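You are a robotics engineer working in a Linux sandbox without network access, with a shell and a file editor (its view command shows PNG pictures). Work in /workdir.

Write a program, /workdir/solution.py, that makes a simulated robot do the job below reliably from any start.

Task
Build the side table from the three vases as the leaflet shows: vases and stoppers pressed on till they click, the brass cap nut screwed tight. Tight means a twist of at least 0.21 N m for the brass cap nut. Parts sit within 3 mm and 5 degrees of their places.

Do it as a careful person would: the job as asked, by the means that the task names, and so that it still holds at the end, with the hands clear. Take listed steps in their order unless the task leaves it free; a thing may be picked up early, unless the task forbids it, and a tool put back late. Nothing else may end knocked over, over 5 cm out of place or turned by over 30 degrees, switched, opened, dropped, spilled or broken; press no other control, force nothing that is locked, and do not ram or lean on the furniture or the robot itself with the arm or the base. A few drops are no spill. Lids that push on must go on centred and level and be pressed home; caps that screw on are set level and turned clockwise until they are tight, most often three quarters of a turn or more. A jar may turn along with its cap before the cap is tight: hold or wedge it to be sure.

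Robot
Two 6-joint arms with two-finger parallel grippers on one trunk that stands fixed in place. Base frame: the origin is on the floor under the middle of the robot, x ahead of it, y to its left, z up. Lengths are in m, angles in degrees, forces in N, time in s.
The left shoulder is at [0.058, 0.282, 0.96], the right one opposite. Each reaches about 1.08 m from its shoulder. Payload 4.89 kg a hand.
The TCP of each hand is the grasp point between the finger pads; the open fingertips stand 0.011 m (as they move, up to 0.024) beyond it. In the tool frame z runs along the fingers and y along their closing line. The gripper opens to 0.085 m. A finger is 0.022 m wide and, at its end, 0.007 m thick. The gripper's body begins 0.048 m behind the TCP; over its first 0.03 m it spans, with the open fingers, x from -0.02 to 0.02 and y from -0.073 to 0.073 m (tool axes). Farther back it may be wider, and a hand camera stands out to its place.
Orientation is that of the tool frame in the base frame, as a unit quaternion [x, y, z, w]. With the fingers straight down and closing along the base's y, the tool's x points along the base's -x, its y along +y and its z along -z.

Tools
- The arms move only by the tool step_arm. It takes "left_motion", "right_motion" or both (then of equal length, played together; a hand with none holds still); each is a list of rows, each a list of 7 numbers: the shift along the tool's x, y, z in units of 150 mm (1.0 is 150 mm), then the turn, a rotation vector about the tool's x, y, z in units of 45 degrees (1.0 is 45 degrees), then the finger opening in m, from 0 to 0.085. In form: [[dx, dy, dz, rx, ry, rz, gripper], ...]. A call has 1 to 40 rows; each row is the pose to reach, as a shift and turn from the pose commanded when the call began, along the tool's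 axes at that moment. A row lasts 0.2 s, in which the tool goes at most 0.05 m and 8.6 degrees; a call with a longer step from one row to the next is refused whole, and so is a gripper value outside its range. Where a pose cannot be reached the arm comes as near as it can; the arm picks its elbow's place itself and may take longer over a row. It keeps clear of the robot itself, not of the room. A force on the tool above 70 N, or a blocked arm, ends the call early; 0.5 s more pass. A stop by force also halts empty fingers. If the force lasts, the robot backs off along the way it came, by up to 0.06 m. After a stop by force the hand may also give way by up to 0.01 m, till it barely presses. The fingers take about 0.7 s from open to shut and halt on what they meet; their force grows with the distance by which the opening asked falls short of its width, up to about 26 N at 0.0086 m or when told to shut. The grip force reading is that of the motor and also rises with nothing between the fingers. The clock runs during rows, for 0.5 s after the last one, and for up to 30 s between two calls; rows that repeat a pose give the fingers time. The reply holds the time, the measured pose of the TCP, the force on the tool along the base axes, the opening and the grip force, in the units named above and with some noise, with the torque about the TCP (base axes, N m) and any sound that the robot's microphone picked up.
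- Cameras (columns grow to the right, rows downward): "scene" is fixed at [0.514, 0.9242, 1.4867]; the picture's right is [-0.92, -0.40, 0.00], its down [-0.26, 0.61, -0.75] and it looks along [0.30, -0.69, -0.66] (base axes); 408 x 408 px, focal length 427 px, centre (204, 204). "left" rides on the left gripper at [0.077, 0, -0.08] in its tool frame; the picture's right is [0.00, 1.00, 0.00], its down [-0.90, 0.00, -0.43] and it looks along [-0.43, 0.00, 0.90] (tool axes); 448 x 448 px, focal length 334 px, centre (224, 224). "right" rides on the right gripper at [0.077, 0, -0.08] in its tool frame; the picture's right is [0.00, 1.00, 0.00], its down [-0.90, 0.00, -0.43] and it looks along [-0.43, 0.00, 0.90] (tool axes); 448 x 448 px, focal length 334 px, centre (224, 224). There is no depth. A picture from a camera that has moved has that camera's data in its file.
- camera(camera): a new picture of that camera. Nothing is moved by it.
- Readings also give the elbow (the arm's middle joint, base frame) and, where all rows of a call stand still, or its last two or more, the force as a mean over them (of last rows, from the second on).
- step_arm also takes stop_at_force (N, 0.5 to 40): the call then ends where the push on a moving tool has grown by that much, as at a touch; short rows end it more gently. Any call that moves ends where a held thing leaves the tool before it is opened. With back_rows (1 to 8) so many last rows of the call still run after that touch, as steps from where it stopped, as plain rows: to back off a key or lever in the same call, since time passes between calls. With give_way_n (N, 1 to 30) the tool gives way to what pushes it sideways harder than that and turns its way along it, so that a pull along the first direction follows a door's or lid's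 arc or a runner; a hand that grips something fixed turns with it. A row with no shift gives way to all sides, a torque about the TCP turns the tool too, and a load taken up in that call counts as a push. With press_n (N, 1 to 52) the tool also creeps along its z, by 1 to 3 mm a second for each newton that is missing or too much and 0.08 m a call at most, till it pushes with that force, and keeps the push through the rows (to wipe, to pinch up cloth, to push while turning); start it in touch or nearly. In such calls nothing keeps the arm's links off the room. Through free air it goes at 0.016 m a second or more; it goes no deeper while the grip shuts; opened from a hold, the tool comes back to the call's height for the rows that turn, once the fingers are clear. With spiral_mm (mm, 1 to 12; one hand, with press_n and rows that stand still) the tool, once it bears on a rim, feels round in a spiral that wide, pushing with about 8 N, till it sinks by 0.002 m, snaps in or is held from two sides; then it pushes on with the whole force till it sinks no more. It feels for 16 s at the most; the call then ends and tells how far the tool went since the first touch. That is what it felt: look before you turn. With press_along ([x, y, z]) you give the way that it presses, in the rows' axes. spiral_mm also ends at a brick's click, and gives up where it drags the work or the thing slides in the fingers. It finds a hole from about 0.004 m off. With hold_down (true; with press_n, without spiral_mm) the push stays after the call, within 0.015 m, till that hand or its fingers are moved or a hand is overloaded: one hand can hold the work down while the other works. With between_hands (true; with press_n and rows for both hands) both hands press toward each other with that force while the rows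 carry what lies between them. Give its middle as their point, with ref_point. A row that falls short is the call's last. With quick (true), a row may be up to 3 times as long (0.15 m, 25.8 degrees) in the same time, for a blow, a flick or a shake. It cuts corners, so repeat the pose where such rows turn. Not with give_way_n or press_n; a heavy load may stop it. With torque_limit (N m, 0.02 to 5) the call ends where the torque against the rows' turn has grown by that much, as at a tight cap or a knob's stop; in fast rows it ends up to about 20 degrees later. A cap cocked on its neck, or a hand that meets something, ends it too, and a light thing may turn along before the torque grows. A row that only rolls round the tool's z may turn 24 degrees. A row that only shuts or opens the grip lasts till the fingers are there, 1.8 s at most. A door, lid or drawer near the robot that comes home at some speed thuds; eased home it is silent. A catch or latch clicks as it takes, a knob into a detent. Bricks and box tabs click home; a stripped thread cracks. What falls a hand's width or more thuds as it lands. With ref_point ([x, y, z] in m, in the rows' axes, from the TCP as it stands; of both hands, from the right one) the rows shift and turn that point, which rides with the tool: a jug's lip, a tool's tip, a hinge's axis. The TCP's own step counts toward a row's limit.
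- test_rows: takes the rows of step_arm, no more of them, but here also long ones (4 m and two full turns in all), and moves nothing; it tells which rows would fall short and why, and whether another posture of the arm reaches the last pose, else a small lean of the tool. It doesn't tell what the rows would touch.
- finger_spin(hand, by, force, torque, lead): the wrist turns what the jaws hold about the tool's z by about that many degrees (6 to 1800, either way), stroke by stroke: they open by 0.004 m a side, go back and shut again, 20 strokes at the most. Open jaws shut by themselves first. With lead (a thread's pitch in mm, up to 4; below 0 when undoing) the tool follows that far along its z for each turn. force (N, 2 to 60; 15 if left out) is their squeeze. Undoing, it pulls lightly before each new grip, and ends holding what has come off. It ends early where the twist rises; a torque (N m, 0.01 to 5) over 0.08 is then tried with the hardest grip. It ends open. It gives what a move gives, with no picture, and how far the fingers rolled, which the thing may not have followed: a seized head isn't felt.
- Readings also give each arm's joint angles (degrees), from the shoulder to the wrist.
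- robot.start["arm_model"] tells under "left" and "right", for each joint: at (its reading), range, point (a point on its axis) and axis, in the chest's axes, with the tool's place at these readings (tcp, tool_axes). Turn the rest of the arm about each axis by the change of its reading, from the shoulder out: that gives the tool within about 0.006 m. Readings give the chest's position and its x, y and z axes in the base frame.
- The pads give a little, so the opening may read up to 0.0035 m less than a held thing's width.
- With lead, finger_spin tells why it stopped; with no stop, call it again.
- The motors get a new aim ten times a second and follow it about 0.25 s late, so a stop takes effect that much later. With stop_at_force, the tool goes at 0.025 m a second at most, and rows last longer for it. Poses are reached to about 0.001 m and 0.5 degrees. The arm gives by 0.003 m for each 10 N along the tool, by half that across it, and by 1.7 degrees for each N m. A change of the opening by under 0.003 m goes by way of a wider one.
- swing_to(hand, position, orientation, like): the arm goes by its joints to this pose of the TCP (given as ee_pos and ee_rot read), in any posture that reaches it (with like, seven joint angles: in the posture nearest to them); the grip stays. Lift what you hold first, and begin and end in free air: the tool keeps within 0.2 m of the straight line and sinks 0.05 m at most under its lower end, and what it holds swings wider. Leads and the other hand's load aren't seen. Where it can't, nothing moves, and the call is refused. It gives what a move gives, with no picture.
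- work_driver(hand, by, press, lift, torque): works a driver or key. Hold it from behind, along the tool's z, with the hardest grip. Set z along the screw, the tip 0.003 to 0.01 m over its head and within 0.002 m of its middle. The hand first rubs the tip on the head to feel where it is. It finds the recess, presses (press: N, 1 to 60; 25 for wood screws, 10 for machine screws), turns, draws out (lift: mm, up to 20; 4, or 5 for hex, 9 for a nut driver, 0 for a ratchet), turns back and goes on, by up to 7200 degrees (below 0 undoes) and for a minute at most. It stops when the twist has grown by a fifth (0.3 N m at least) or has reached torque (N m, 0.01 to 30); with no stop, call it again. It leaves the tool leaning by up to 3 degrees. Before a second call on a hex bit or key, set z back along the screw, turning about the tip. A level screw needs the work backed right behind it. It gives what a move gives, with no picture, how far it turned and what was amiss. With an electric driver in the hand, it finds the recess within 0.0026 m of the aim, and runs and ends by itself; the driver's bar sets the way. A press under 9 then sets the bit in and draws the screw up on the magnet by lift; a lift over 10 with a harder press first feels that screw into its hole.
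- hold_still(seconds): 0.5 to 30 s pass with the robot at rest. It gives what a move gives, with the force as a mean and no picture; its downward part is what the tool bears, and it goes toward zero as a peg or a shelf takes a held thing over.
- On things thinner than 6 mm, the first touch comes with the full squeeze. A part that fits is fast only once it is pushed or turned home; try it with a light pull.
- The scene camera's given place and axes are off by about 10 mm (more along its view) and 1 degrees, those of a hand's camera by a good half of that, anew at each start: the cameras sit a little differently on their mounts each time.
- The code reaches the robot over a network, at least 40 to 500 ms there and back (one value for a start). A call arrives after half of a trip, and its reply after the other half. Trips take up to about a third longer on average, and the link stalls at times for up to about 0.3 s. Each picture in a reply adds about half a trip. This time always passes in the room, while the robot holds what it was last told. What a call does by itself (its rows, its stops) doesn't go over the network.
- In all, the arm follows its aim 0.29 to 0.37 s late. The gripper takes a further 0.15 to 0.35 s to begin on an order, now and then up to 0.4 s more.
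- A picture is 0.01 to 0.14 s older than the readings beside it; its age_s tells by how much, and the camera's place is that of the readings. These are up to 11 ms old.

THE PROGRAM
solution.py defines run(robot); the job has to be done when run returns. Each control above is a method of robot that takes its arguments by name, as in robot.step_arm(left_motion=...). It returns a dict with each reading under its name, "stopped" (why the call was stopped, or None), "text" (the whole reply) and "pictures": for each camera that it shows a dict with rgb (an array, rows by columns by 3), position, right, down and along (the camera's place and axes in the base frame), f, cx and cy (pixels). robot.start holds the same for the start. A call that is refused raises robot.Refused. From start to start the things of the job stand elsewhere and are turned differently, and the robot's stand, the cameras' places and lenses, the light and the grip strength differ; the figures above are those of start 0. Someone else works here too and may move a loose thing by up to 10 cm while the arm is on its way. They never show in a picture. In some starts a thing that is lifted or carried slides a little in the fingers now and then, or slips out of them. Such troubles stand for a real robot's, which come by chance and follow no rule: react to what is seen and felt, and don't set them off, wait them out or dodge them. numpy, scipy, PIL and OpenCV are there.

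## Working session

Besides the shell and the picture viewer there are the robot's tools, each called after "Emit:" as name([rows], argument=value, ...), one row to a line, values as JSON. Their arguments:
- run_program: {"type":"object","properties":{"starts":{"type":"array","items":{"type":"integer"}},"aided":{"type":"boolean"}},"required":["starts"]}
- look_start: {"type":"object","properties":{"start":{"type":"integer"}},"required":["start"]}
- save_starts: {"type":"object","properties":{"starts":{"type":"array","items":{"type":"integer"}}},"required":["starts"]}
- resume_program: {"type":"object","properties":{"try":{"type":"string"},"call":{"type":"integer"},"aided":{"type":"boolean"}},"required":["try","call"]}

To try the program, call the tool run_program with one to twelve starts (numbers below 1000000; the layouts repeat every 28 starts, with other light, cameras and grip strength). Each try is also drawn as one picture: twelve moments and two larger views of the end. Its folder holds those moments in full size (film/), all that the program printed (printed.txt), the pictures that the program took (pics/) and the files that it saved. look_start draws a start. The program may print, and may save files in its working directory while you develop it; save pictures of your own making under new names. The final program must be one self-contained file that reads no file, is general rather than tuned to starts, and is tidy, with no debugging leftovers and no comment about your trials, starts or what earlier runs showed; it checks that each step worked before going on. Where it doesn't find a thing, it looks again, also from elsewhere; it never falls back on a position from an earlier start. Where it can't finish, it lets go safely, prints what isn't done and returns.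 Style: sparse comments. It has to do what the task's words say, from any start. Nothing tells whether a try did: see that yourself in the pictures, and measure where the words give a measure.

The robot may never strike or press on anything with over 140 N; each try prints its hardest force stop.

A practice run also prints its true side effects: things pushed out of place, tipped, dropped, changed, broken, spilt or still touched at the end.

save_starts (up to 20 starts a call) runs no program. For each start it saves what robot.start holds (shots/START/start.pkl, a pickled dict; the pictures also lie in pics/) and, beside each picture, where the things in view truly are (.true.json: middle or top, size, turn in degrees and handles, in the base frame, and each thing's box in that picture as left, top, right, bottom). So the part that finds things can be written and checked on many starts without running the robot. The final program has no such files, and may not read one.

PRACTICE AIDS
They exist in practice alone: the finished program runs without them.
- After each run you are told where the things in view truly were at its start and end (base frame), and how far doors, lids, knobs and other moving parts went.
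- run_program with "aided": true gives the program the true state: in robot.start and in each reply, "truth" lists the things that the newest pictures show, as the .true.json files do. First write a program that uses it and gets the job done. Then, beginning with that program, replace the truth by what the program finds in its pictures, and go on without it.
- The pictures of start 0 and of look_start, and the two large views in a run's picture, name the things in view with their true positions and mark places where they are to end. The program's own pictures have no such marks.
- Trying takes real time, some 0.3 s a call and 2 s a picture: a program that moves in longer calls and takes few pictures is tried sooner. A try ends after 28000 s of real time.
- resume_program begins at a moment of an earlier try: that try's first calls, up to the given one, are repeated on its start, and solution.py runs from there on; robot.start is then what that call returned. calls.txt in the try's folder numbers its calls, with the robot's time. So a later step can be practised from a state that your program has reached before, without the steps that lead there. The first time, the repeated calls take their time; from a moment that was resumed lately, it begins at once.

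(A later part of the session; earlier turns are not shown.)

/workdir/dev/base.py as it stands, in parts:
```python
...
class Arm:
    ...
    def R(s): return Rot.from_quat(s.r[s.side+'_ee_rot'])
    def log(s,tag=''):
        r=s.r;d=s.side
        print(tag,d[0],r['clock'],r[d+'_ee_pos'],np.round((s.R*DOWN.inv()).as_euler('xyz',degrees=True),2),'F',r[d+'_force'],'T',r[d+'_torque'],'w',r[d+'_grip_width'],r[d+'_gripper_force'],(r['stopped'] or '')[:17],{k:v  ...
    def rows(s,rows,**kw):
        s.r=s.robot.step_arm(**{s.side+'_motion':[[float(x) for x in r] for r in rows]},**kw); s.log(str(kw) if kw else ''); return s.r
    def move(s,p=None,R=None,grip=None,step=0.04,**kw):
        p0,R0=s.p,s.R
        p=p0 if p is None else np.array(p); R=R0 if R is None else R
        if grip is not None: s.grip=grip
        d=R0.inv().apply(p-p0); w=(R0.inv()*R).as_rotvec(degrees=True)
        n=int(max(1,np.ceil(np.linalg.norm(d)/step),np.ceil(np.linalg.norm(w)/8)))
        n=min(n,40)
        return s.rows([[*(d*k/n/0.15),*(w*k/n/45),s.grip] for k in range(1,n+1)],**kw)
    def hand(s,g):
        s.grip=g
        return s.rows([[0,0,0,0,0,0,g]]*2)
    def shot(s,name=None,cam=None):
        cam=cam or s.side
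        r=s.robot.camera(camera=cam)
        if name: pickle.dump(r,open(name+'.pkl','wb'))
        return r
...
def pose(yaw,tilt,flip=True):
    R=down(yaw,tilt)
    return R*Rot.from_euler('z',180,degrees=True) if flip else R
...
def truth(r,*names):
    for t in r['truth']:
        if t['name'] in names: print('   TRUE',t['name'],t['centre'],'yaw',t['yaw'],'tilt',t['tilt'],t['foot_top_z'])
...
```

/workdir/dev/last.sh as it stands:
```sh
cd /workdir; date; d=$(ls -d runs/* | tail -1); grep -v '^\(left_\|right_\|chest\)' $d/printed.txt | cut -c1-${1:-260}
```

```bash
cd /workdir; sh dev/last.sh 260 | grep -v '^ l .*{}$' | grep -v 'oak.*-120.0 tilt 0'
```

```text
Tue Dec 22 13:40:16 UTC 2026
{'ref_point': [-0.007749664918094403, -0.0004024522675775402, 0.004497857915672542]} l 354.0 [0.8064, 0.0715, 1.2058] [ -0.19 -30.37  24.95] F [0.0, -0.8, 5.6] T [0.02, 0.02, -0.02] w 0.031 37.2  {}
{'ref_point': [-0.00800114632967332, -0.0004394931289275325, 0.00469025619777637], 'torque_limit': 0.3} l 358.0 [0.8105, 0.0827, 1.2055] [ -0.4  -30.42 -54.99] F [0.3, -0.8, 4.6] T [-0.05, -0.09, -0.01] w 0.031 37.1  {}
   TRUE brass cap nut [0.815, 0.076, 1.185] yaw 22.0 tilt 0 [1.176, 1.194]
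{'ref_point': [-0.007665055603507812, -0.0007008843691360395, 0.004505073106646973]} l 359.6 [0.8107, 0.0825, 1.2055] [ -0.53 -30.19 -54.9 ] F [0.5, -0.8, 0.4] T [-0.05, -0.12, 0.02] w 0.031 37.2  {}
{'ref_point': [-0.007440697510378002, -0.0007545589708135302, 0.00433666476899233]} l 365.2 [0.806, 0.0727, 1.2047] [ -0.71 -30.13  24.84] F [0.1, -0.4, -0.7] T [0.02, -0.03, -0.04] w 0.0444 0.0  {}
{'ref_point': [-0.007892224959490362, -0.0011807252362142295, 0.004587883292474072]} l 368.8 [0.8063, 0.0723, 1.2051] [ -0.66 -30.14  25.05] F [0.3, -2.2, 4.5] T [-0.04, -0.06, -0.08] w 0.0322 37.3  {}
{'ref_point': [-0.007804846426346679, -0.001186323401047231, 0.004544998245243877], 'torque_limit': 0.3} l 372.8 [0.8109, 0.0827, 1.2047] [ -0.45 -30.19 -55.18] F [-0.4, -0.5, 5.5] T [-0.04, 0.04, -0.01] w 0.0322 37.1  {}
   TRUE brass cap nut [0.816, 0.075, 1.185] yaw -57.0 tilt 0 [1.176, 1.193]
{'ref_point': [-0.0074872664189542006, -0.0009955489792365776, 0.0043645989279132704]} l 374.5 [0.8109, 0.0827, 1.2047] [ -0.53 -30.07 -55.11] F [-0.4, 0.0, 0.2] T [0.0, -0.01, 0.03] w 0.0322 36.6  {}
{'ref_point': [-0.007495568345323737, -0.001001294964028782, 0.0043490071942446015]} l 379.9 [0.8069, 0.0726, 1.2051] [ -0.38 -29.71  24.84] F [0.0, 0.1, -0.3] T [-0.01, 0.01, 0.0] w 0.0437 0.0  {}
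{'ref_point': [-0.007326442220200176, -0.0010098271155596053, 0.004203985441310279]} l 383.7 [0.8066, 0.0722, 1.2053] [ -0.56 -29.9   24.89] F [1.3, -1.8, 5.2] T [0.02, 0.03, -0.05] w 0.0318 36.8  {}
{'ref_point': [-0.007627273372343427, -0.0009519124121147787, 0.004395288803162102], 'torque_limit': 0.3} l 387.6 [0.8107, 0.0826, 1.2051] [ -0.32 -30.07 -54.9 ] F [-0.3, 0.2, 7.1] T [-0.02, -0.07, 0.01] w 0.0318 36.6  {}
   TRUE brass cap nut [0.816, 0.076, 1.184] yaw -137.0 tilt 0 [1.176, 1.193]
{'ref_point': [-0.007521223955470718, -0.0008275369994703953, 0.004358482846835679]} l 389.4 [0.8109, 0.083, 1.2051] [ -0.44 -29.87 -54.87] F [-1.5, -2.1, 2.2] T [-0.07, -0.06, 0.0] w 0.0318 36.2  {}
{'ref_point': [-0.007932366585381953, -0.0013880743525062627, 0.004566268711653986]} l 394.9 [0.8057, 0.0723, 1.2046] [ -0.46 -29.81  24.63] F [-0.9, -0.1, 0.3] T [0.0, -0.01, -0.02] w 0.0448 0.1  {}
{'ref_point': [-0.008421947426100777, -0.0011044091816666789, 0.004831260902853874]} l 398.8 [0.8054, 0.0718, 1.205] [ -0.55 -30.01  24.77] F [0.6, -1.1, 5.9] T [0.04, -0.01, -0.03] w 0.0316 36.4  {}
{'ref_point': [-0.008708799637050025, -0.0010677219395836077, 0.005041505602639754], 'torque_limit': 0.3} l 402.7 [0.8103, 0.0841, 1.2046] [ -0.69 -30.05 -55.12] F [0.1, -1.5, 5.7] T [0.08, -0.19, 0.05] w 0.0316 37.0  {}
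   TRUE brass cap nut [0.816, 0.076, 1.184] yaw 143.0 tilt 0 [1.176, 1.193]
{'ref_point': [-0.008788479631748626, -0.0012867838375465977, 0.00509968755099444]} l 404.5 [0.8103, 0.0839, 1.2047] [ -0.59 -29.97 -55.09] F [0.4, -1.1, 3.0] T [0.11, -0.23, -0.03] w 0.0316 36.7  {}
{'ref_point': [-0.008603156599603985, -0.001485950822932811, 0.004913007904992162]} l 410.0 [0.8054, 0.0726, 1.2039] [ -1.28 -29.65  25.07] F [-0.4, -0.9, 0.1] T [0.0, -0.02, 0.0] w 0.0444 0.0  {}
{'ref_point': [-0.00858831151939838, -0.0014229083334500357, 0.004920999605808396]} l 413.8 [0.8052, 0.0725, 1.2043] [ -1.33 -29.86  25.09] F [0.0, -3.1, 4.8] T [-0.01, -0.01, -0.03] w 0.0317 36.3  {}
{'ref_point': [-0.008616158700523464, -0.0017761455474420097, 0.004989701017264882], 'torque_limit': 0.3} l 417.7 [0.8108, 0.084, 1.2041] [ -1.38 -29.92 -54.72] F [-1.6, -1.2, 5.4] T [-0.06, -0.04, 0.02] w 0.0317 36.7  {}
   TRUE brass cap nut [0.816, 0.076, 1.184] yaw 64.0 tilt 0 [1.175, 1.193]
{'ref_point': [-0.008470828858976596, -0.0016512099493045166, 0.004915136228554302]} l 419.5 [0.8106, 0.0839, 1.2041] [ -1.44 -29.82 -54.71] F [-0.4, -1.4, 2.6] T [-0.1, -0.11, -0.03] w 0.0317 36.3  {}
{'ref_point': [-0.008945105673636902, -0.002267542383383324, 0.005184914273836002]} l 425.1 [0.8048, 0.0722, 1.2039] [ -1.18 -30.15  25.2 ] F [0.0, -0.3, 0.1] T [0.0, -0.02, -0.02] w 0.0443 0.1  {}
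{'ref_point': [-0.009159065361136814, -0.00133664714503658, 0.005348354524532664]} l 428.7 [0.8048, 0.0719, 1.2043] [ -1.28 -29.9   25.34] F [1.2, -1.7, 5.4] T [0.03, -0.12, 0.01] w 0.0316 36.5  {}
{'ref_point': [-0.009141816315546197, -0.0014448604488766102, 0.005290517246553984], 'torque_limit': 0.3} l 432.6 [0.81, 0.0843, 1.204] [ -1.09 -30.04 -54.59] F [-1.1, 0.1, 5.8] T [-0.09, -0.06, 0.04] w 0.0316 36.4  {}
   TRUE brass cap nut [0.816, 0.076, 1.184] yaw -16.0 tilt 0 [1.175, 1.192]
{'ref_point': [-0.009069828214856917, -0.0012134698238135324, 0.005268368546303335]} l 434.3 [0.81, 0.0843, 1.2041] [ -1.17 -29.91 -54.51] F [0.0, -0.9, 3.0] T [-0.07, -0.1, 0.01] w 0.0316 36.6  {}
{'ref_point': [-0.009211194943168556, -0.001695341792689555, 0.005334763717814082]} l 440.1 [0.8045, 0.0725, 1.2037] [ -1.33 -29.86  25.09] F [-0.4, -0.6, 0.5] T [0.01, 0.04, 0.01] w 0.0439 0.1  {}
{'ref_point': [-0.00890134953171549, -0.001791077084371249, 0.0051310836469568985]} l 444.7 [0.8044, 0.0722, 1.2037] [ -1.37 -30.11  25.01] F [1.2, -1.6, 5.2] T [0.06, 0.03, -0.04] w 0.032 36.1  {}
{'ref_point': [-0.009333371362006904, -0.0018149548759764651, 0.005458398832719843], 'torque_limit': 0.3} l 448.6 [0.8102, 0.0854, 1.2034] [ -1.48 -29.93 -54.32] F [-0.6, -1.0, 5.1] T [0.07, -0.18, 0.02] w 0.032 36.3  {}
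   TRUE brass cap nut [0.816, 0.076, 1.183] yaw -95.0 tilt 0 [1.175, 1.192]
{'ref_point': [-0.009747990685089808, -0.0020198780742653835, 0.0056654011480656566]} l 450.4 [0.8103, 0.0853, 1.2034] [ -1.48 -29.93 -54.32] F [-1.1, -1.1, 1.0] T [0.11, -0.23, 0.01] w 0.032 35.9  {}
{'ref_point': [-0.009635199537293198, -0.0020963034491868655, 0.005664666073606788]} l 455.8 [0.8036, 0.0722, 1.2028] [ -1.78 -30.29  25.5 ] F [-0.1, 1.2, 0.6] T [-0.02, 0.02, -0.01] w 0.0439 0.0  {}
{'ref_point': [-0.01000117122275654, -0.0017664113334320986, 0.00589799670856373]} l 459.5 [0.8035, 0.0719, 1.2031] [ -2.03 -30.35  25.45] F [0.9, -1.6, 5.3] T [0.01, 0.01, 0.01] w 0.0313 37.0  {}
{'ref_point': [-0.010110182611392909, -0.0019324938212309396, 0.005992468205605396], 'torque_limit': 0.3} l 463.5 [0.8094, 0.0858, 1.2027] [ -1.82 -30.51 -54.44] F [-0.5, 0.3, 5.1] T [0.13, -0.12, 0.0] w 0.0313 37.1  {}
   TRUE brass cap nut [0.816, 0.076, 1.183] yaw -175.0 tilt 0 [1.174, 1.192]
{'ref_point': [-0.010374663832697126, -0.0015301051941222985, 0.006166451852844185]} l 465.2 [0.81, 0.0853, 1.2027] [ -1.93 -30.15 -54.26] F [-1.2, -0.6, 0.2] T [0.04, -0.1, 0.02] w 0.0313 36.9  {}
{'ref_point': [-0.009703734053729506, -0.0018490169593277104, 0.00570251538346088]} l 470.8 [0.8038, 0.0728, 1.2029] [ -1.83 -30.13  25.37] F [0.0, 1.1, -0.6] T [-0.01, 0.0, 0.01] w 0.0442 0.1  {}
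{'ref_point': [-0.009629490786003694, -0.0017798581662377669, 0.005649337316034931]} l 474.7 [0.8039, 0.0723, 1.2032] [ -1.87 -30.39  25.29] F [0.9, -2.4, 6.8] T [0.04, 0.0, -0.03] w 0.0316 36.6  {}
{'ref_point': [-0.009652416776603556, -0.0021158050883932703, 0.005731860012131426], 'torque_limit': 0.3} l 478.7 [0.8094, 0.0859, 1.2028] [ -1.95 -30.85 -54.35] F [-1.2, -1.1, 7.4] T [-0.09, -0.14, 0.05] w 0.0316 36.6  {}
   TRUE brass cap nut [0.816, 0.076, 1.183] yaw 105.0 tilt 0 [1.174, 1.191]
{'ref_point': [-0.010405849276046968, -0.0015902682219362408, 0.006273702879997745]} l 480.5 [0.8099, 0.0855, 1.2028] [ -2.   -30.59 -54.18] F [-0.7, -1.1, 3.0] T [0.04, -0.11, -0.01] w 0.0316 36.8  {}
{'ref_point': [-0.009760327349503689, -0.0022630769015654873, 0.005756256853905186]} l 486.3 [0.8034, 0.0724, 1.2023] [ -2.69 -30.1   25.86] F [1.0, 0.3, 0.3] T [0.0, 0.01, 0.01] w 0.0446 0.1  {}
{'ref_point': [-0.010009499621744262, -0.0022210958608018857, 0.005913260564141338]} l 490.3 [0.8032, 0.072, 1.2025] [ -2.75 -30.32  25.88] F [0.4, -0.1, 6.0] T [0.06, -0.01, 0.03] w 0.0315 36.7  {}
{'ref_point': [-0.010295181734575493, -0.0021599664120916123, 0.006130560998040669], 'torque_limit': 0.3} l 494.2 [0.8099, 0.0859, 1.2022] [ -2.87 -30.32 -53.89] F [-0.6, -0.6, 5.5] T [0.0, -0.1, 0.06] w 0.0315 37.4  {}
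   TRUE brass cap nut [0.816, 0.076, 1.183] yaw 25.0 tilt 0 [1.174, 1.191]
{'ref_point': [-0.010196541554369727, -0.0020013159500671374, 0.006070030872904876]} l 496.0 [0.81, 0.0862, 1.2022] [ -2.83 -30.14 -53.85] F [-1.0, -2.4, 0.3] T [-0.01, -0.14, 0.02] w 0.0315 37.3  {}
{'ref_point': [-0.009773249881318237, -0.0028934546635684525, 0.005824217275066834]} l 501.5 [0.8029, 0.0729, 1.2016] [ -2.84 -30.07  26.01] F [-0.9, -0.1, -0.2] T [0.01, -0.03, -0.04] w 0.0444 0.0  {}
{'ref_point': [-0.010327915579112553, -0.0028210155486877294, 0.006127481625006004]} l 506.0 [0.803, 0.0725, 1.202] [ -2.87 -30.29  25.91] F [0.4, -2.9, 5.7] T [0.05, -0.02, -0.01] w 0.0321 36.2  {}
{'ref_point': [-0.01026330190574916, -0.0026912047418295674, 0.006137756188461486], 'torque_limit': 0.3} l 510.1 [0.8095, 0.0865, 1.2018] [ -2.96 -30.47 -53.76] F [-1.1, -1.6, 4.3] T [-0.04, -0.17, 0.02] w 0.0321 36.9  {}
   TRUE brass cap nut [0.816, 0.076, 1.182] yaw -55.0 tilt 0 [1.174, 1.191]
{'ref_point': [-0.010796105853077196, -0.002031294556959407, 0.006466679273941048]} l 511.8 [0.81, 0.0866, 1.2019] [ -2.94 -30.19 -53.82] F [-1.6, -2.4, 0.1] T [0.01, -0.09, -0.02] w 0.0321 36.4  {}
{'ref_point': [-0.011049750513061814, -0.0031910896094735747, 0.006600754555609495]} l 517.2 [0.8021, 0.0729, 1.2019] [ -2.9  -30.28  26.04] F [-0.8, 0.7, -0.1] T [0.01, -0.02, -0.01] w 0.0443 0.1  {}
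{'ref_point': [-0.011148275924093816, -0.0028565734328626284, 0.00666302725065199]} l 521.0 [0.8022, 0.0724, 1.2024] [ -3.   -30.27  25.95] F [1.1, -2.0, 7.2] T [0.1, -0.08, -0.03] w 0.0314 36.1  {}
{'ref_point': [-0.010923588810461632, -0.0029246117854071856, 0.006536195636959829], 'torque_limit': 0.3} l 524.9 [0.8099, 0.087, 1.2018] [ -3.14 -30.43 -53.71] F [-1.6, -1.1, 6.8] T [-0.05, -0.1, 0.02] w 0.0314 36.7  {}
   TRUE brass cap nut [0.816, 0.076, 1.182] yaw -134.0 tilt 0 [1.173, 1.191]
{'ref_point': [-0.010943388664222854, -0.0026351637860378848, 0.006580893280134015]} l 526.7 [0.81, 0.0871, 1.2019] [ -3.26 -30.2  -53.63] F [-2.4, -1.4, 2.1] T [0.02, -0.06, -0.05] w 0.0314 36.2  {}
{'ref_point': [-0.01108581610491834, -0.002616144514704664, 0.006611389352179593]} l 532.2 [0.8024, 0.0724, 1.2009] [ -3.12 -30.24  25.98] F [0.1, 0.5, -0.9] T [0.04, 0.04, -0.01] w 0.0444 0.0  {}
{'ref_point': [-0.010793026100408288, -0.0025192686129548504, 0.006467137949022338]} l 536.0 [0.8022, 0.0719, 1.2012] [ -3.19 -30.48  26.03] F [0.5, -1.5, 5.4] T [0.01, -0.05, 0.0] w 0.0316 37.1  {}
{'ref_point': [-0.011084153329183761, -0.002464142401687534, 0.00667229699573904], 'torque_limit': 0.3} l 539.9 [0.8094, 0.087, 1.2008] [ -3.23 -30.83 -53.57] F [-1.3, -0.6, 5.7] T [-0.01, -0.01, 0.01] w 0.0316 36.8  {}
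   TRUE brass cap nut [0.816, 0.076, 1.182] yaw 146.0 tilt 0 [1.173, 1.19]
{'ref_point': [-0.01114608688871535, -0.002241857219549159, 0.006789611423075869]} l 541.6 [0.8094, 0.087, 1.2009] [ -3.42 -30.42 -53.63] F [-1.0, -1.9, -0.5] T [0.01, -0.09, -0.02] w 0.0316 36.5  {}
{'ref_point': [-0.011144468125556561, -0.002290879436456279, 0.006693482024034646]} l 547.0 [0.8031, 0.0719, 1.2008] [ -3.26 -30.46  26.28] F [0.0, -0.9, 0.4] T [0.0, -0.02, -0.03] w 0.0444 0.0  {}
{'ref_point': [-0.010419834455395575, -0.002041156572438731, 0.006253857191281168]} l 550.9 [0.8032, 0.0723, 1.2012] [ -3.45 -30.68  26.37] F [0.1, -1.4, 5.0] T [-0.03, -0.01, -0.01] w 0.0312 36.9  {}
{'ref_point': [-0.010123755083741571, -0.0024544016396067236, 0.0061656707336599365], 'torque_limit': 0.3} l 554.8 [0.8098, 0.0859, 1.201] [ -3.73 -30.96 -53.48] F [-1.0, 0.3, 4.2] T [-0.04, -0.12, 0.05] w 0.0312 36.9  {}
   TRUE brass cap nut [0.816, 0.075, 1.181] yaw 66.0 tilt 0 [1.173, 1.19]
{'ref_point': [-0.01016575732740116, -0.00190574483862157, 0.00623502322132459]} l 556.5 [0.8097, 0.086, 1.201] [ -3.69 -30.78 -53.44] F [-0.1, 0.5, 2.5] T [-0.06, -0.14, 0.0] w 0.0312 36.6  {}
{'ref_point': [-0.009825083677574389, -0.002495028532353375, 0.006025160856890344]} l 561.9 [0.8035, 0.073, 1.2007] [ -3.82 -30.57  26.44] F [-1.3, 0.0, -0.5] T [0.0, 0.01, -0.03] w 0.0444 0.0  {}
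{'ref_point': [-0.009714968984949217, -0.0027336529792639824, 0.00593603563082592]} l 565.7 [0.8028, 0.0723, 1.2008] [ -3.89 -30.94  26.38] F [3.0, -0.6, 7.0] T [0.03, -0.04, 0.01] w 0.0322 37.0  {}
{'ref_point': [-0.010403910618434762, -0.0025720567137648464, 0.006424419670662659], 'torque_limit': 0.3} l 569.6 [0.8098, 0.0866, 1.2006] [ -3.84 -30.84 -53.3 ] F [-0.9, -0.6, 7.3] T [-0.09, -0.11, -0.01] w 0.0322 36.3  {}
   TRUE brass cap nut [0.816, 0.076, 1.181] yaw -13.0 tilt 0 [1.173, 1.19]
{'ref_point': [-0.010653675868926307, -0.0023324865307167795, 0.0065313625732983036]} l 571.2 [0.8096, 0.0864, 1.2007] [ -3.93 -30.6  -53.33] F [0.3, -0.5, 2.9] T [-0.02, -0.17, -0.01] w 0.0322 36.3  {}
{'ref_point': [-0.011035735739336309, -0.0030348238961662656, 0.0068390336021102284]} l 576.7 [0.8025, 0.072, 1.1997] [ -4.34 -30.86  26.76] F [0.7, 0.5, -0.5] T [0.0, 0.0, 0.0] w 0.0443 0.0  {}
{'ref_point': [-0.010804929621144632, -0.002271306235556565, 0.006677174841685068]} l 580.5 [0.8021, 0.0717, 1.1998] [ -4.4  -31.08  26.79] F [0.1, -0.2, 4.7] T [0.09, -0.01, -0.01] w 0.0318 36.8  {}
{'ref_point': [-0.011136675742180671, -0.0023438060366333126, 0.006912382127469767], 'torque_limit': 0.3} l 584.5 [0.8093, 0.0871, 1.1996] [ -4.15 -30.93 -52.94] F [-0.1, 0.7, 5.3] T [-0.01, -0.14, 0.03] w 0.0318 36.9  {}
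   TRUE brass cap nut [0.816, 0.076, 1.181] yaw -93.0 tilt 0 [1.172, 1.19]
{'ref_point': [-0.01122972405539883, -0.0022497141177541496, 0.006908841004681872]} l 586.2 [0.8094, 0.0871, 1.1997] [ -4.23 -30.72 -53.03] F [0.4, -0.9, 0.3] T [0.1, -0.14, -0.01] w 0.0318 37.4  {}
{'ref_point': [-0.011189245464451544, -0.0024668224294390083, 0.006914157435137469]} l 591.5 [0.8017, 0.0726, 1.1997] [ -4.53 -31.05  26.82] F [-0.4, -0.4, 0.7] T [-0.02, 0.01, 0.0] w 0.044 0.1  {}
{'ref_point': [-0.011123919261697868, -0.002996135787144478, 0.006986529224458949]} l 595.3 [0.8016, 0.0718, 1.2003] [ -4.6  -31.29  26.88] F [0.3, -1.1, 6.2] T [0.04, -0.01, -0.02] w 0.0314 36.8  {}
{'ref_point': [-0.011449807511215559, -0.0026346175592602173, 0.0071944908278868906], 'torque_limit': 0.3} l 599.2 [0.8094, 0.088, 1.1996] [ -4.73 -31.36 -52.97] F [-0.8, -0.9, 5.8] T [-0.06, -0.05, 0.02] w 0.0314 37.1  {}
   TRUE brass cap nut [0.816, 0.076, 1.181] yaw -172.0 tilt 0 [1.172, 1.189]
{'ref_point': [-0.011741583989103627, -0.00275604683745201, 0.0074094136918244295]} l 601.0 [0.8093, 0.088, 1.1996] [ -4.75 -31.26 -53.08] F [-1.0, -0.5, 3.4] T [-0.05, -0.1, 0.02] w 0.0314 36.7  {}
{'ref_point': [-0.011697916687507099, -0.002845587190819301, 0.0073696254118908525]} l 606.5 [0.8018, 0.0716, 1.1994] [ -4.61 -31.17  26.99] F [-0.4, -0.1, 0.5] T [-0.03, 0.05, -0.01] w 0.0445 0.1  {}
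{'ref_point': [-0.011472070807922704, -0.0021787900048572542, 0.007130530519725828]} l 610.1 [0.801, 0.0716, 1.1994] [ -4.79 -31.48  26.94] F [0.9, -0.7, 6.0] T [0.05, -0.11, -0.06] w 0.0315 37.0  {}
{'ref_point': [-0.011957551098750524, -0.0026881779594088674, 0.007573022578819889], 'torque_limit': 0.3} l 614.1 [0.809, 0.0879, 1.1991] [ -5.19 -31.51 -52.46] F [-0.2, -0.4, 5.5] T [-0.01, -0.14, 0.02] w 0.0315 36.4  {}
   TRUE brass cap nut [0.816, 0.076, 1.18] yaw 108.0 tilt 0 [1.172, 1.189]
{'ref_point': [-0.011838053123893702, -0.0024320783358434193, 0.007507029585940804]} l 615.8 [0.8093, 0.088, 1.1991] [ -5.22 -31.4  -52.57] F [-1.2, -1.6, 2.7] T [-0.07, -0.08, 0.0] w 0.0315 36.6  {}
{'ref_point': [-0.011712736548757124, -0.0032883885696921886, 0.007478522792244917]} l 621.2 [0.8009, 0.072, 1.1981] [ -4.97 -31.18  26.95] F [0.2, -0.4, 0.4] T [0.01, 0.01, -0.04] w 0.0442 0.0  {}
{'ref_point': [-0.01189618275407454, -0.0028648089576543616, 0.007517559811388272]} l 626.0 [0.8007, 0.0716, 1.1984] [ -4.88 -31.47  26.85] F [1.1, -0.9, 4.7] T [0.11, 0.0, -0.03] w 0.0318 37.2  {}
{'ref_point': [-0.012192271209766287, -0.0027770286624140034, 0.00772571255973419], 'torque_limit': 0.3} l 630.1 [0.8085, 0.0889, 1.1982] [ -4.98 -31.82 -52.67] F [-0.6, -0.1, 4.7] T [-0.02, -0.08, -0.01] w 0.0318 36.5  {}
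   TRUE brass cap nut [0.816, 0.076, 1.18] yaw 28.0 tilt 0 [1.171, 1.189]
{'ref_point': [-0.012740128533805071, -0.0025619440987891665, 0.008159998001029463]} l 631.9 [0.809, 0.0883, 1.1982] [ -5.09 -31.63 -52.65] F [-1.0, -0.3, -1.0] T [0.0, 0.0, 0.01] w 0.0318 36.9  {}
{'ref_point': [-0.012269363982589186, -0.003016368867489522, 0.007854567226651147]} l 637.4 [0.8008, 0.0719, 1.1981] [ -4.87 -31.84  26.89] F [0.4, 0.1, 0.4] T [-0.03, 0.0, 0.01] w 0.0441 0.0  {}
{'ref_point': [-0.011990042196118909, -0.0029151359819451035, 0.007721455195884823]} l 641.7 [0.8003, 0.0714, 1.1984] [ -4.93 -32.06  26.91] F [1.2, -0.6, 8.0] T [0.08, -0.04, -0.02] w 0.0322 36.5  {}
{'ref_point': [-0.012490403218312194, -0.002759118801166678, 0.008088701433791643], 'torque_limit': 0.3} l 645.6 [0.8088, 0.0894, 1.1978] [ -5.06 -32.53 -52.61] F [-1.0, -1.8, 4.9] T [0.05, -0.12, 0.01] w 0.0322 36.8  {}
   TRUE brass cap nut [0.816, 0.077, 1.18] yaw -51.0 tilt 0 [1.171, 1.188]
{'ref_point': [-0.012819922359626996, -0.003080414615600125, 0.008482961540000796]} l 647.4 [0.8092, 0.089, 1.1979] [ -5.13 -32.16 -52.56] F [-2.4, -1.3, 2.6] T [0.0, -0.09, -0.02] w 0.0322 37.1  {}
{'ref_point': [-0.012545672012430396, -0.0034463038390848705, 0.008228554162502]} l 652.9 [0.7999, 0.0721, 1.1973] [ -5.22 -31.75  27.33] F [-0.6, 0.1, 1.0] T [0.01, -0.08, -0.02] w 0.0446 0.0  {}
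{'ref_point': [-0.012578379783070127, -0.00325184646199727, 0.00815167814750102]} l 656.9 [0.7998, 0.0714, 1.1978] [ -5.27 -32.01  27.27] F [0.8, -1.7, 4.9] T [0.05, -0.04, -0.05] w 0.0316 36.7  {}
{'ref_point': [-0.01285572454634575, -0.0030106316147490188, 0.008346642658503886], 'torque_limit': 0.3} l 660.8 [0.808, 0.0899, 1.1976] [ -5.15 -32.05 -52.66] F [-0.6, -1.1, 7.0] T [0.01, -0.26, 0.06] w 0.0316 36.8  {}
   TRUE brass cap nut [0.816, 0.077, 1.18] yaw -131.0 tilt 0 [1.171, 1.188]
{'ref_point': [-0.013639753215074664, -0.0026906428549284293, 0.008816324248749096]} l 662.5 [0.8085, 0.0897, 1.1974] [ -5.15 -31.77 -52.62] F [-1.5, -0.4, 3.1] T [0.05, -0.17, -0.02] w 0.0316 37.2  {}
{'ref_point': [-0.01321788588547761, -0.002947608761062079, 0.008485817303607316]} l 668.0 [0.7994, 0.0708, 1.1974] [ -5.31 -31.74  27.24] F [0.6, 0.5, 0.1] T [-0.03, 0.0, -0.02] w 0.0443 0.0  {}
{'ref_point': [-0.013469896499537132, -0.0025320251663864196, 0.008602368095387534]} l 671.9 [0.7995, 0.0706, 1.1975] [ -5.36 -31.99  27.18] F [1.1, -0.8, 7.4] T [0.12, -0.07, -0.02] w 0.0317 36.8  {}
{'ref_point': [-0.013399119286622135, -0.002369997698135471, 0.008628830352585574], 'torque_limit': 0.3} l 675.9 [0.8077, 0.09, 1.1975] [ -5.83 -32.2  -52.36] F [-0.7, 0.5, 4.9] T [-0.03, 0.02, 0.02] w 0.0317 36.5  {}
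   TRUE brass cap nut [0.816, 0.076, 1.179] yaw 149.0 tilt 0 [1.171, 1.188]
{'ref_point': [-0.013823871082556982, -0.0024802738635841238, 0.009002156955667126]} l 677.6 [0.8075, 0.09, 1.1975] [ -5.78 -32.22 -52.53] F [-0.8, -0.6, 2.3] T [-0.06, -0.02, 0.03] w 0.0317 36.6  {}
{'ref_point': [-0.013617198280431958, -0.002763085100211519, 0.008749701236064493]} l 683.2 [0.7991, 0.0705, 1.1967] [ -6.05 -31.97  27.87] F [0.0, 0.2, -0.2] T [-0.05, 0.0, 0.01] w 0.0443 0.0  {}
{'ref_point': [-0.013634375913007575, -0.0024916501574875284, 0.008819607301659683]} l 686.9 [0.7989, 0.0704, 1.1967] [ -6.08 -32.07  27.88] F [-0.2, -1.6, 4.3] T [0.05, -0.01, 0.02] w 0.0311 37.9  {}
{'ref_point': [-0.013882102853691356, -0.002522347232958263, 0.00901637315088049], 'torque_limit': 0.3} l 690.7 [0.8079, 0.0901, 1.1967] [ -6.2  -32.18 -51.98] F [-1.5, 0.4, 5.0] T [-0.03, -0.09, 0.03] w 0.0311 36.5  {}
   TRUE oak table top [0.817, 0.076, 1.163] yaw -160.0 tilt 0 [1.156, 1.17]
   TRUE brass cap nut [0.816, 0.076, 1.179] yaw 69.0 tilt 0 [1.17, 1.188]
{'ref_point': [-0.01377023806667786, -0.002749622947804467, 0.009013329974649938]} l 692.5 [0.8078, 0.0907, 1.1967] [ -6.33 -32.15 -52.11] F [-1.3, -1.0, 2.9] T [-0.03, -0.09, -0.03] w 0.0311 36.5  {}
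{'ref_point': [-0.014223146251536208, -0.0033350913759855284, 0.009327340254393919]} l 697.9 [0.7982, 0.0709, 1.1971] [ -6.18 -31.8   27.63] F [-0.4, 0.7, -0.4] T [-0.02, -0.03, 0.04] w 0.0447 0.0  {}
{'ref_point': [-0.014370776865318105, -0.0029026555039701344, 0.00930888625521374]} l 701.6 [0.7977, 0.0702, 1.1974] [ -6.74 -32.16  27.96] F [0.0, -1.2, 7.5] T [-0.15, -0.19, -0.08] w 0.0316 36.6  {}
{'ref_point': [-0.014841851123733055, -0.002750037429451225, 0.009720429484213155], 'torque_limit': 0.3} l 705.5 [0.8068, 0.0916, 1.1972] [ -7.04 -32.02 -51.64] F [-1.3, 1.1, 9.0] T [-0.23, 0.13, 0.03] w 0.0312 37.0  {}
   TRUE oak table top [0.816, 0.076, 1.163] yaw -160.0 tilt 0 [1.157, 1.169]
   TRUE brass cap nut [0.815, 0.076, 1.179] yaw -10.0 tilt 0 [1.17, 1.187]
{'ref_point': [-0.015351376273465684, -0.002665405557923567, 0.010001542867091305]} l 707.2 [0.8073, 0.0915, 1.1973] [ -7.06 -31.91 -51.75] F [-1.3, -0.4, 3.4] T [-0.18, 0.09, 0.02] w 0.0312 37.1  {}
{'ref_point': [-0.014939312866461546, -0.0034021190549015376, 0.009700129742135005]} l 712.8 [0.7976, 0.071, 1.1963] [ -6.83 -31.9   28.09] F [0.1, -0.4, 0.3] T [0.01, 0.0, 0.02] w 0.0444 0.0  {}
   TRUE round table base [0.815, 0.076, 0.763] yaw -81.0 tilt 0 [0.74, 0.786]
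   TRUE oak table top [0.815, 0.077, 1.163] yaw -160.0 tilt 0 [1.157, 1.17]
   TRUE yellow stopper [0.815, 0.077, 1.155] yaw 55.0 tilt 0 [1.13, 1.18]
   TRUE brass cap nut [0.815, 0.077, 1.179] yaw -10.0 tilt 0 [1.17, 1.187]
                                                                                                                                                                                                                                                                    
```

```bash
cd /workdir; tail -4 runs/010_start1/calls.txt; sed -i "s/s.log(str(kw) if kw else '')/s.log()/" dev/base.py; cat dev/base.py > solution.py; cat >> solution.py <<'E'
def run(robot):
    L=Arm(robot,'left');R=Arm(robot,'right'); L.grip=0.044
    b=np.array([0.815,0.0765,1.169])
    def turn(deg,dz,n,**kw):
        Ri=L.R.inv(); ref=Ri.apply((b-L.p)*[1,1,0])
        rows=[[*(Ri.apply(Z)*dz*k/n/0.15),*(Ri.apply(Z)*deg*k/n/45),L.grip] for k in range(1,n+1)]
        L.rows(rows+rows[-1:]*2,ref_point=[float(v) for v in ref],**kw)
    for i in range(8):
        L.hand(0.044)
        Rt=pose(25,30,False); t=b-Rt.apply([0,0,0.019])*[1,1,0]+0.028*Z
        L.move(t,Rt); L.move(t,Rt)
        L.hand(0)
        turn(-110,-0.0004,14,torque_limit=0.3)
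        truth(L.r,'brass cap nut','oak table top')
        if L.r['stopped']:
            print(L.r['stopped']); break
    L.r=robot.hold_still(seconds=1); L.log('hold')
    for i in range(4):
        turn(-3,0,2); truth(L.r,'brass cap nut','oak table top')
        if L.r['left_torque'][2]>0.33: break
    truth(L.shot('n3',cam='scene'),'brass cap nut','oak table top','round table base','yellow stopper')
    L.shot('n4')
    print(' '*2000)
E
```

```text
316 712.8 s step_arm
317 714.7 s step_arm
318 715.2 s camera
319 715.8 s camera
```

Emit:
resume_program(try="010_start1", call=316, aided=true)

```text
start 1: the program ran to its end; ended at 755 s after 19 calls; force stops 0; side effects: vt knob is still touched; picture: runs/011_start1/film.png
truly, at the start (base frame, m): round table base middle [0.814, 0.074, 0.763], turned -81.0 degrees; oak table top middle [0.75, 0.35, 0.796], turned -90.0 degrees; white vase middle [0.855, -0.119, 0.806], turned -93.0 degrees; white stopper middle [0.633, -0.267, 0.762], turned -35.0 degrees; teal vase middle [0.951, -0.273, 0.799], turned 118.0 degrees; teal stopper middle [0.73, -0.231, 0.762], turned 149.0 degrees; yellow vase middle [0.735, -0.115, 0.792], turned -90.0 degrees; yellow stopper middle [0.831, -0.256, 0.764], turned 33.0 degrees; brass cap nut middle [0.65, -0.155, 0.748], turned 43.0 degrees; leaflet middle [1.029, 0.231, 0.887], turned -89.0 degrees; gold bezel middle [0.775, 0.61, 0.752], turned -90.0 degrees
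truly, at the end (base frame, m): round table base middle [0.815, 0.076, 0.763], turned -81.0 degrees; oak table top middle [0.816, 0.076, 1.163], turned -161.0 degrees; white vase middle [0.815, 0.076, 0.834], turned -80.0 degrees; white stopper middle [0.815, 0.076, 0.908], turned -12.0 degrees; teal vase middle [0.815, 0.076, 0.971], turned 143.0 degrees; teal stopper middle [0.815, 0.076, 1.037], turned 169.0 degrees; yellow vase middle [0.815, 0.076, 1.094], turned -80.0 degrees; brass cap nut middle [0.815, 0.076, 1.178], turned 88.0 degrees; leaflet middle [1.029, 0.231, 0.887], turned -89.0 degrees
0.5] T [-0.01, 0.0, 0.34] w 0.0314 36.1  {}
   TRUE oak table top [0.816, 0.077, 1.163] yaw -161.0 tilt 0 [1.157, 1.17]
   TRUE brass cap nut [0.815, 0.076, 1.178] yaw 89.0 tilt 0 [1.169, 1.186]
   TRUE round table base [0.815, 0.076, 0.763] yaw -81.0 tilt 0 [0.74, 0.786]
   TRUE oak table top [0.816, 0.076, 1.163] yaw -161.0 tilt 0 [1.157, 1.17]
   TRUE yellow stopper [0.815, 0.076, 1.155] yaw 55.0 tilt 0 [1.13, 1.179]
   TRUE brass cap nut [0.815, 0.076, 1.178] yaw 89.0 tilt 0 [1.169, 1.186]
```

```bash
cd /workdir; sh dev/last.sh 200 | grep -v 'w 0.04'
```

```text
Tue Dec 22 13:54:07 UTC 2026
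 l 719.0 [0.8067, 0.073, 1.1967] [  0.09 -30.17  24.97] F [0.3, 0.0, 1.1] T [0.02, 0.0, -0.01] w 0.0316 36.8  {}
 l 723.3 [0.8144, 0.0855, 1.1967] [  0.2  -30.03 -85.1 ] F [0.1, -0.7, 0.5] T [0.03, -0.07, 0.02] w 0.0314 36.8  {}
   TRUE oak table top [0.816, 0.077, 1.163] yaw -160.0 tilt 0 [1.157, 1.17]
   TRUE brass cap nut [0.815, 0.077, 1.178] yaw -120.0 tilt 0 [1.17, 1.187]
 l 732.5 [0.8066, 0.0726, 1.1971] [  0.14 -29.84  25.07] F [1.1, -0.3, 0.2] T [-0.02, 0.0, 0.01] w 0.0313 37.0  {}
 l 736.9 [0.8142, 0.0857, 1.1966] [  0.34 -29.88 -84.97] F [-0.4, -1.2, 1.0] T [0.02, 0.0, 0.05] w 0.0313 36.6  {}
   TRUE oak table top [0.816, 0.077, 1.163] yaw -160.0 tilt 0 [1.157, 1.17]
   TRUE brass cap nut [0.815, 0.076, 1.178] yaw 130.0 tilt 0 [1.169, 1.187]
 l 747.1 [0.8066, 0.0726, 1.1976] [ -0.09 -29.57  25.25] F [0.3, -0.8, -0.5] T [0.05, -0.02, 0.01] w 0.0314 36.3  {}
 l 749.5 [0.8065, 0.0792, 1.1975] [  0.16 -29.65 -18.13] F [-0.4, -0.7, -0.6] T [-0.05, 0.03, -0.33] w 0.0314 36.6 stopped in row 7  {}
   TRUE oak table top [0.816, 0.077, 1.163] yaw -160.0 tilt 0 [1.157, 1.17]
   TRUE brass cap nut [0.815, 0.076, 1.178] yaw 89.0 tilt 0 [1.169, 1.186]
stopped in row 7 (left hand): the torque grew by the amount asked; the commanded pose is now the measured one
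hold l 751.4 [0.8065, 0.079, 1.1975] [  0.24 -29.64 -17.57] F [-0.1, -0.5, 0.0] T [0.04, -0.01, -0.22] w 0.0314 36.7  {}
 l 753.4 [0.8067, 0.0792, 1.1975] [  0.19 -29.71 -19.58] F [0.8, -0.4, -0.5] T [-0.01, 0.0, 0.34] w 0.0314 36.1  {}
   TRUE oak table top [0.816, 0.077, 1.163] yaw -161.0 tilt 0 [1.157, 1.17]
   TRUE brass cap nut [0.815, 0.076, 1.178] yaw 89.0 tilt 0 [1.169, 1.186]
   TRUE round table base [0.815, 0.076, 0.763] yaw -81.0 tilt 0 [0.74, 0.786]
   TRUE oak table top [0.816, 0.076, 1.163] yaw -161.0 tilt 0 [1.157, 1.17]
   TRUE yellow stopper [0.815, 0.076, 1.155] yaw 55.0 tilt 0 [1.13, 1.179]
   TRUE brass cap nut [0.815, 0.076, 1.178] yaw 89.0 tilt 0 [1.169, 1.186]
                                                                                                                                                                                                        
```

```bash
cd /workdir; mkdir -p src
cat > src/a_head.py <<'E'
"""Builds the vase side table: base, three vases with stoppers, oak top, cap nut."""
import itertools

import cv2
import numpy as np
from scipy.ndimage import map_coordinates, maximum_filter
from scipy.optimize import least_squares
from scipy.spatial.transform import Rotation

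UP = np.array([0.0, 0.0, 1.0])
TABLE = 0.74
OPEN = 0.085


class Trouble(Exception):
    """A step did not work."""


def unit(v):
    return v / np.maximum(np.linalg.norm(v, axis=-1, keepdims=True), 1e-12)


def turn(vector):
    return Rotation.from_rotvec(vector).as_matrix()


def turn_of(matrix):
    return Rotation.from_matrix(matrix).as_rotvec()


def heading(yaw):
    return np.array([np.cos(np.radians(yaw)), np.sin(np.radians(yaw)), 0.0])


E
cat > dev/probe.py <<'E'
import pickle as _pk, zlib as _zl, time as _tm
np.set_printoptions(suppress=True, precision=4, linewidth=200)
class _Spy:
    def __init__(s, robot):
        s._r = robot; s.start = robot.start; s.Refused = robot.Refused; s.n = 0
        s.f = open('log.txt', 'w'); s.keep('start', {}, robot.start)
    def keep(s, name, kw, r):
        if r['pictures']:
            _pk.dump(r, open('shot%03d.pkl' % s.n, 'wb'))
        s.truth = {**getattr(s, 'truth', {}), **{t['name']: t for t in r.get('truth', [])}}
        d = 'left' if 'left_motion' in kw or 'left' in (kw.get('hand'), kw.get('camera')) else 'right'
        if name == 'hold_still': d = s.d
        s.d = d
        o = {k: (len(v) if 'motion' in k else v) for k, v in kw.items() if k not in ('ref_point', 'position', 'orientation', 'like')}
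        x = {k: str(v)[:150] for k, v in r.items() if not k.startswith(('left_', 'right_', 'chest', 'stopped')) and 'joints allow' not in k and k not in ('text', 'pictures', 'truth', 'clock', 'arm_model')}
        print(s.n, r['clock'], name, o, r[d + '_ee_pos'], 'F', r[d + '_force'], 'T', r[d + '_torque'], 'w', r[d + '_grip_width'], (r['stopped'] or '')[:90], x or '', file=s.f, flush=True)
    def __getattr__(s, name):
        def call(**kw):
            r = getattr(s._r, name)(**kw); s.n += 1; s.keep(name, kw, r); return r
        return call
def note(*a):
    print('   #', *a, file=_spy.f, flush=True)
def true(name):
    t = _spy.truth.get(name)
    return (t['centre'], t['tilt'], t['foot_top_z'][0]) if t else ''
_run = run
def run(robot):
    global _spy
    _spy = _Spy(robot); t = _tm.process_time()
    _run(_spy)
    note('cpu', _tm.process_time() - t)
E
cat src/a_head.py > solution.py; cat >> solution.py <<'E'
def frame(pose):
    yaw, tilt, roll = np.moveaxis(np.asarray(pose, float)[..., 3:], -1, 0)
    return Rotation.from_euler("ZYZ", np.stack([yaw, 180 - tilt, roll], -1), degrees=True).as_matrix()
class Arm:
    def __init__(s, robot, side):
        s.robot, s.side, s.r = robot, side, robot.start
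        s.pose = np.r_[s.p, 0, 0, 0]
    @property
    def p(s): return np.array(s.r[s.side+'_ee_pos'])
    @property
    def R(s): return Rotation.from_quat(s.r[s.side+'_ee_rot']).as_matrix()
    def rows(s, rows):
        s.r = s.robot.step_arm(**{s.side+'_motion': np.array(rows).tolist()})
    def go(s, goal):
        goal=np.array(goal,float); a=np.r_[s.p,s.pose[3:]]
        n=int(max(np.linalg.norm((goal-a)[:3])/0.04,np.abs((goal-a)[3:]).sum()/7.5))+1
        P=np.linspace(a,goal,n+1)[1:]
        rows=[[*((p[:3]-s.p)@s.R/0.15),*np.degrees(turn_of(s.R.T@frame(p)))/45,OPEN] for p in P]
        s.rows(rows+rows[-1:]); s.pose=goal
    def look(s,t,dist,yaw,tilt,roll):
        R=frame([0,0,0,yaw,tilt,roll])
        s.go([*(np.array(t)-R@(np.array([0.077,0,-0.08])+dist*np.array([-0.43,0,0.9]))),yaw,tilt,roll])
        s.robot.camera(camera=s.side); note(s.r[s.side+'_joint angles'])
def run(robot):
    T={t['name']:np.array(t['centre']) for t in robot.start['truth']}
    L,R=Arm(robot,'left'),Arm(robot,'right')
    b=T['round table base']
    L.go([0.66,0.36,1.2,0,0,0]); robot.camera(camera='left')
    R.go([0.68,-0.1,1.2,0,0,0]); robot.camera(camera='right')
    L.go([0.5,0.55,1.15,0,0,0])
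    R.look(b+[-0.03,-0.15,0],0.42,0,10,-90)
    R.look(b+[0.03,-0.2,0],0.45,-5,45,-180)
    R.look(b+[0.02,0,0],0.24,5,45,-180)
    R.look(b+[0.0,-0.22,0.03],0.33,-20,70,-165)
    R.go([0.55,-0.4,1.15,-30,45,-180])
    L.look(b+[-0.03,0.08,0],0.38,0,10,90)
    L.look(b+[0.03,0.1,0],0.42,10,45,180)
    L.look(b+[0.02,0,0],0.24,10,45,180)
    L.look(b+[0.0,0,0.03],0.33,-50,75,150)
    if b[1]>0.28:
        L.go([0.65,0.3,1.1,15,45,180])
        p,M=L.p,L.R
        for d,w in [(0,0)]*2+[(0.0005,0)]*4+[(0.002,0)]*4+[(0.006,0)]*4+[(-0.02,0)]*4+[(0.045,0),(-0.045,0)]*2+[(0,0.2)]*3+[(0,1)]*3+[(0,5),(0,-5)]*2:
            L.rows([[0,0,d/0.15,0,w/45,0,OPEN]]*2)
            p=p+M@[0,0,d]; M=M@turn([0,np.radians(w),0])
            note('err',d,w,np.round((L.p-p)@M*1000,1),np.round(np.degrees(turn_of(M.T@L.R)),2))
E
cat dev/probe.py >> solution.py
```

```text
(no output)
```

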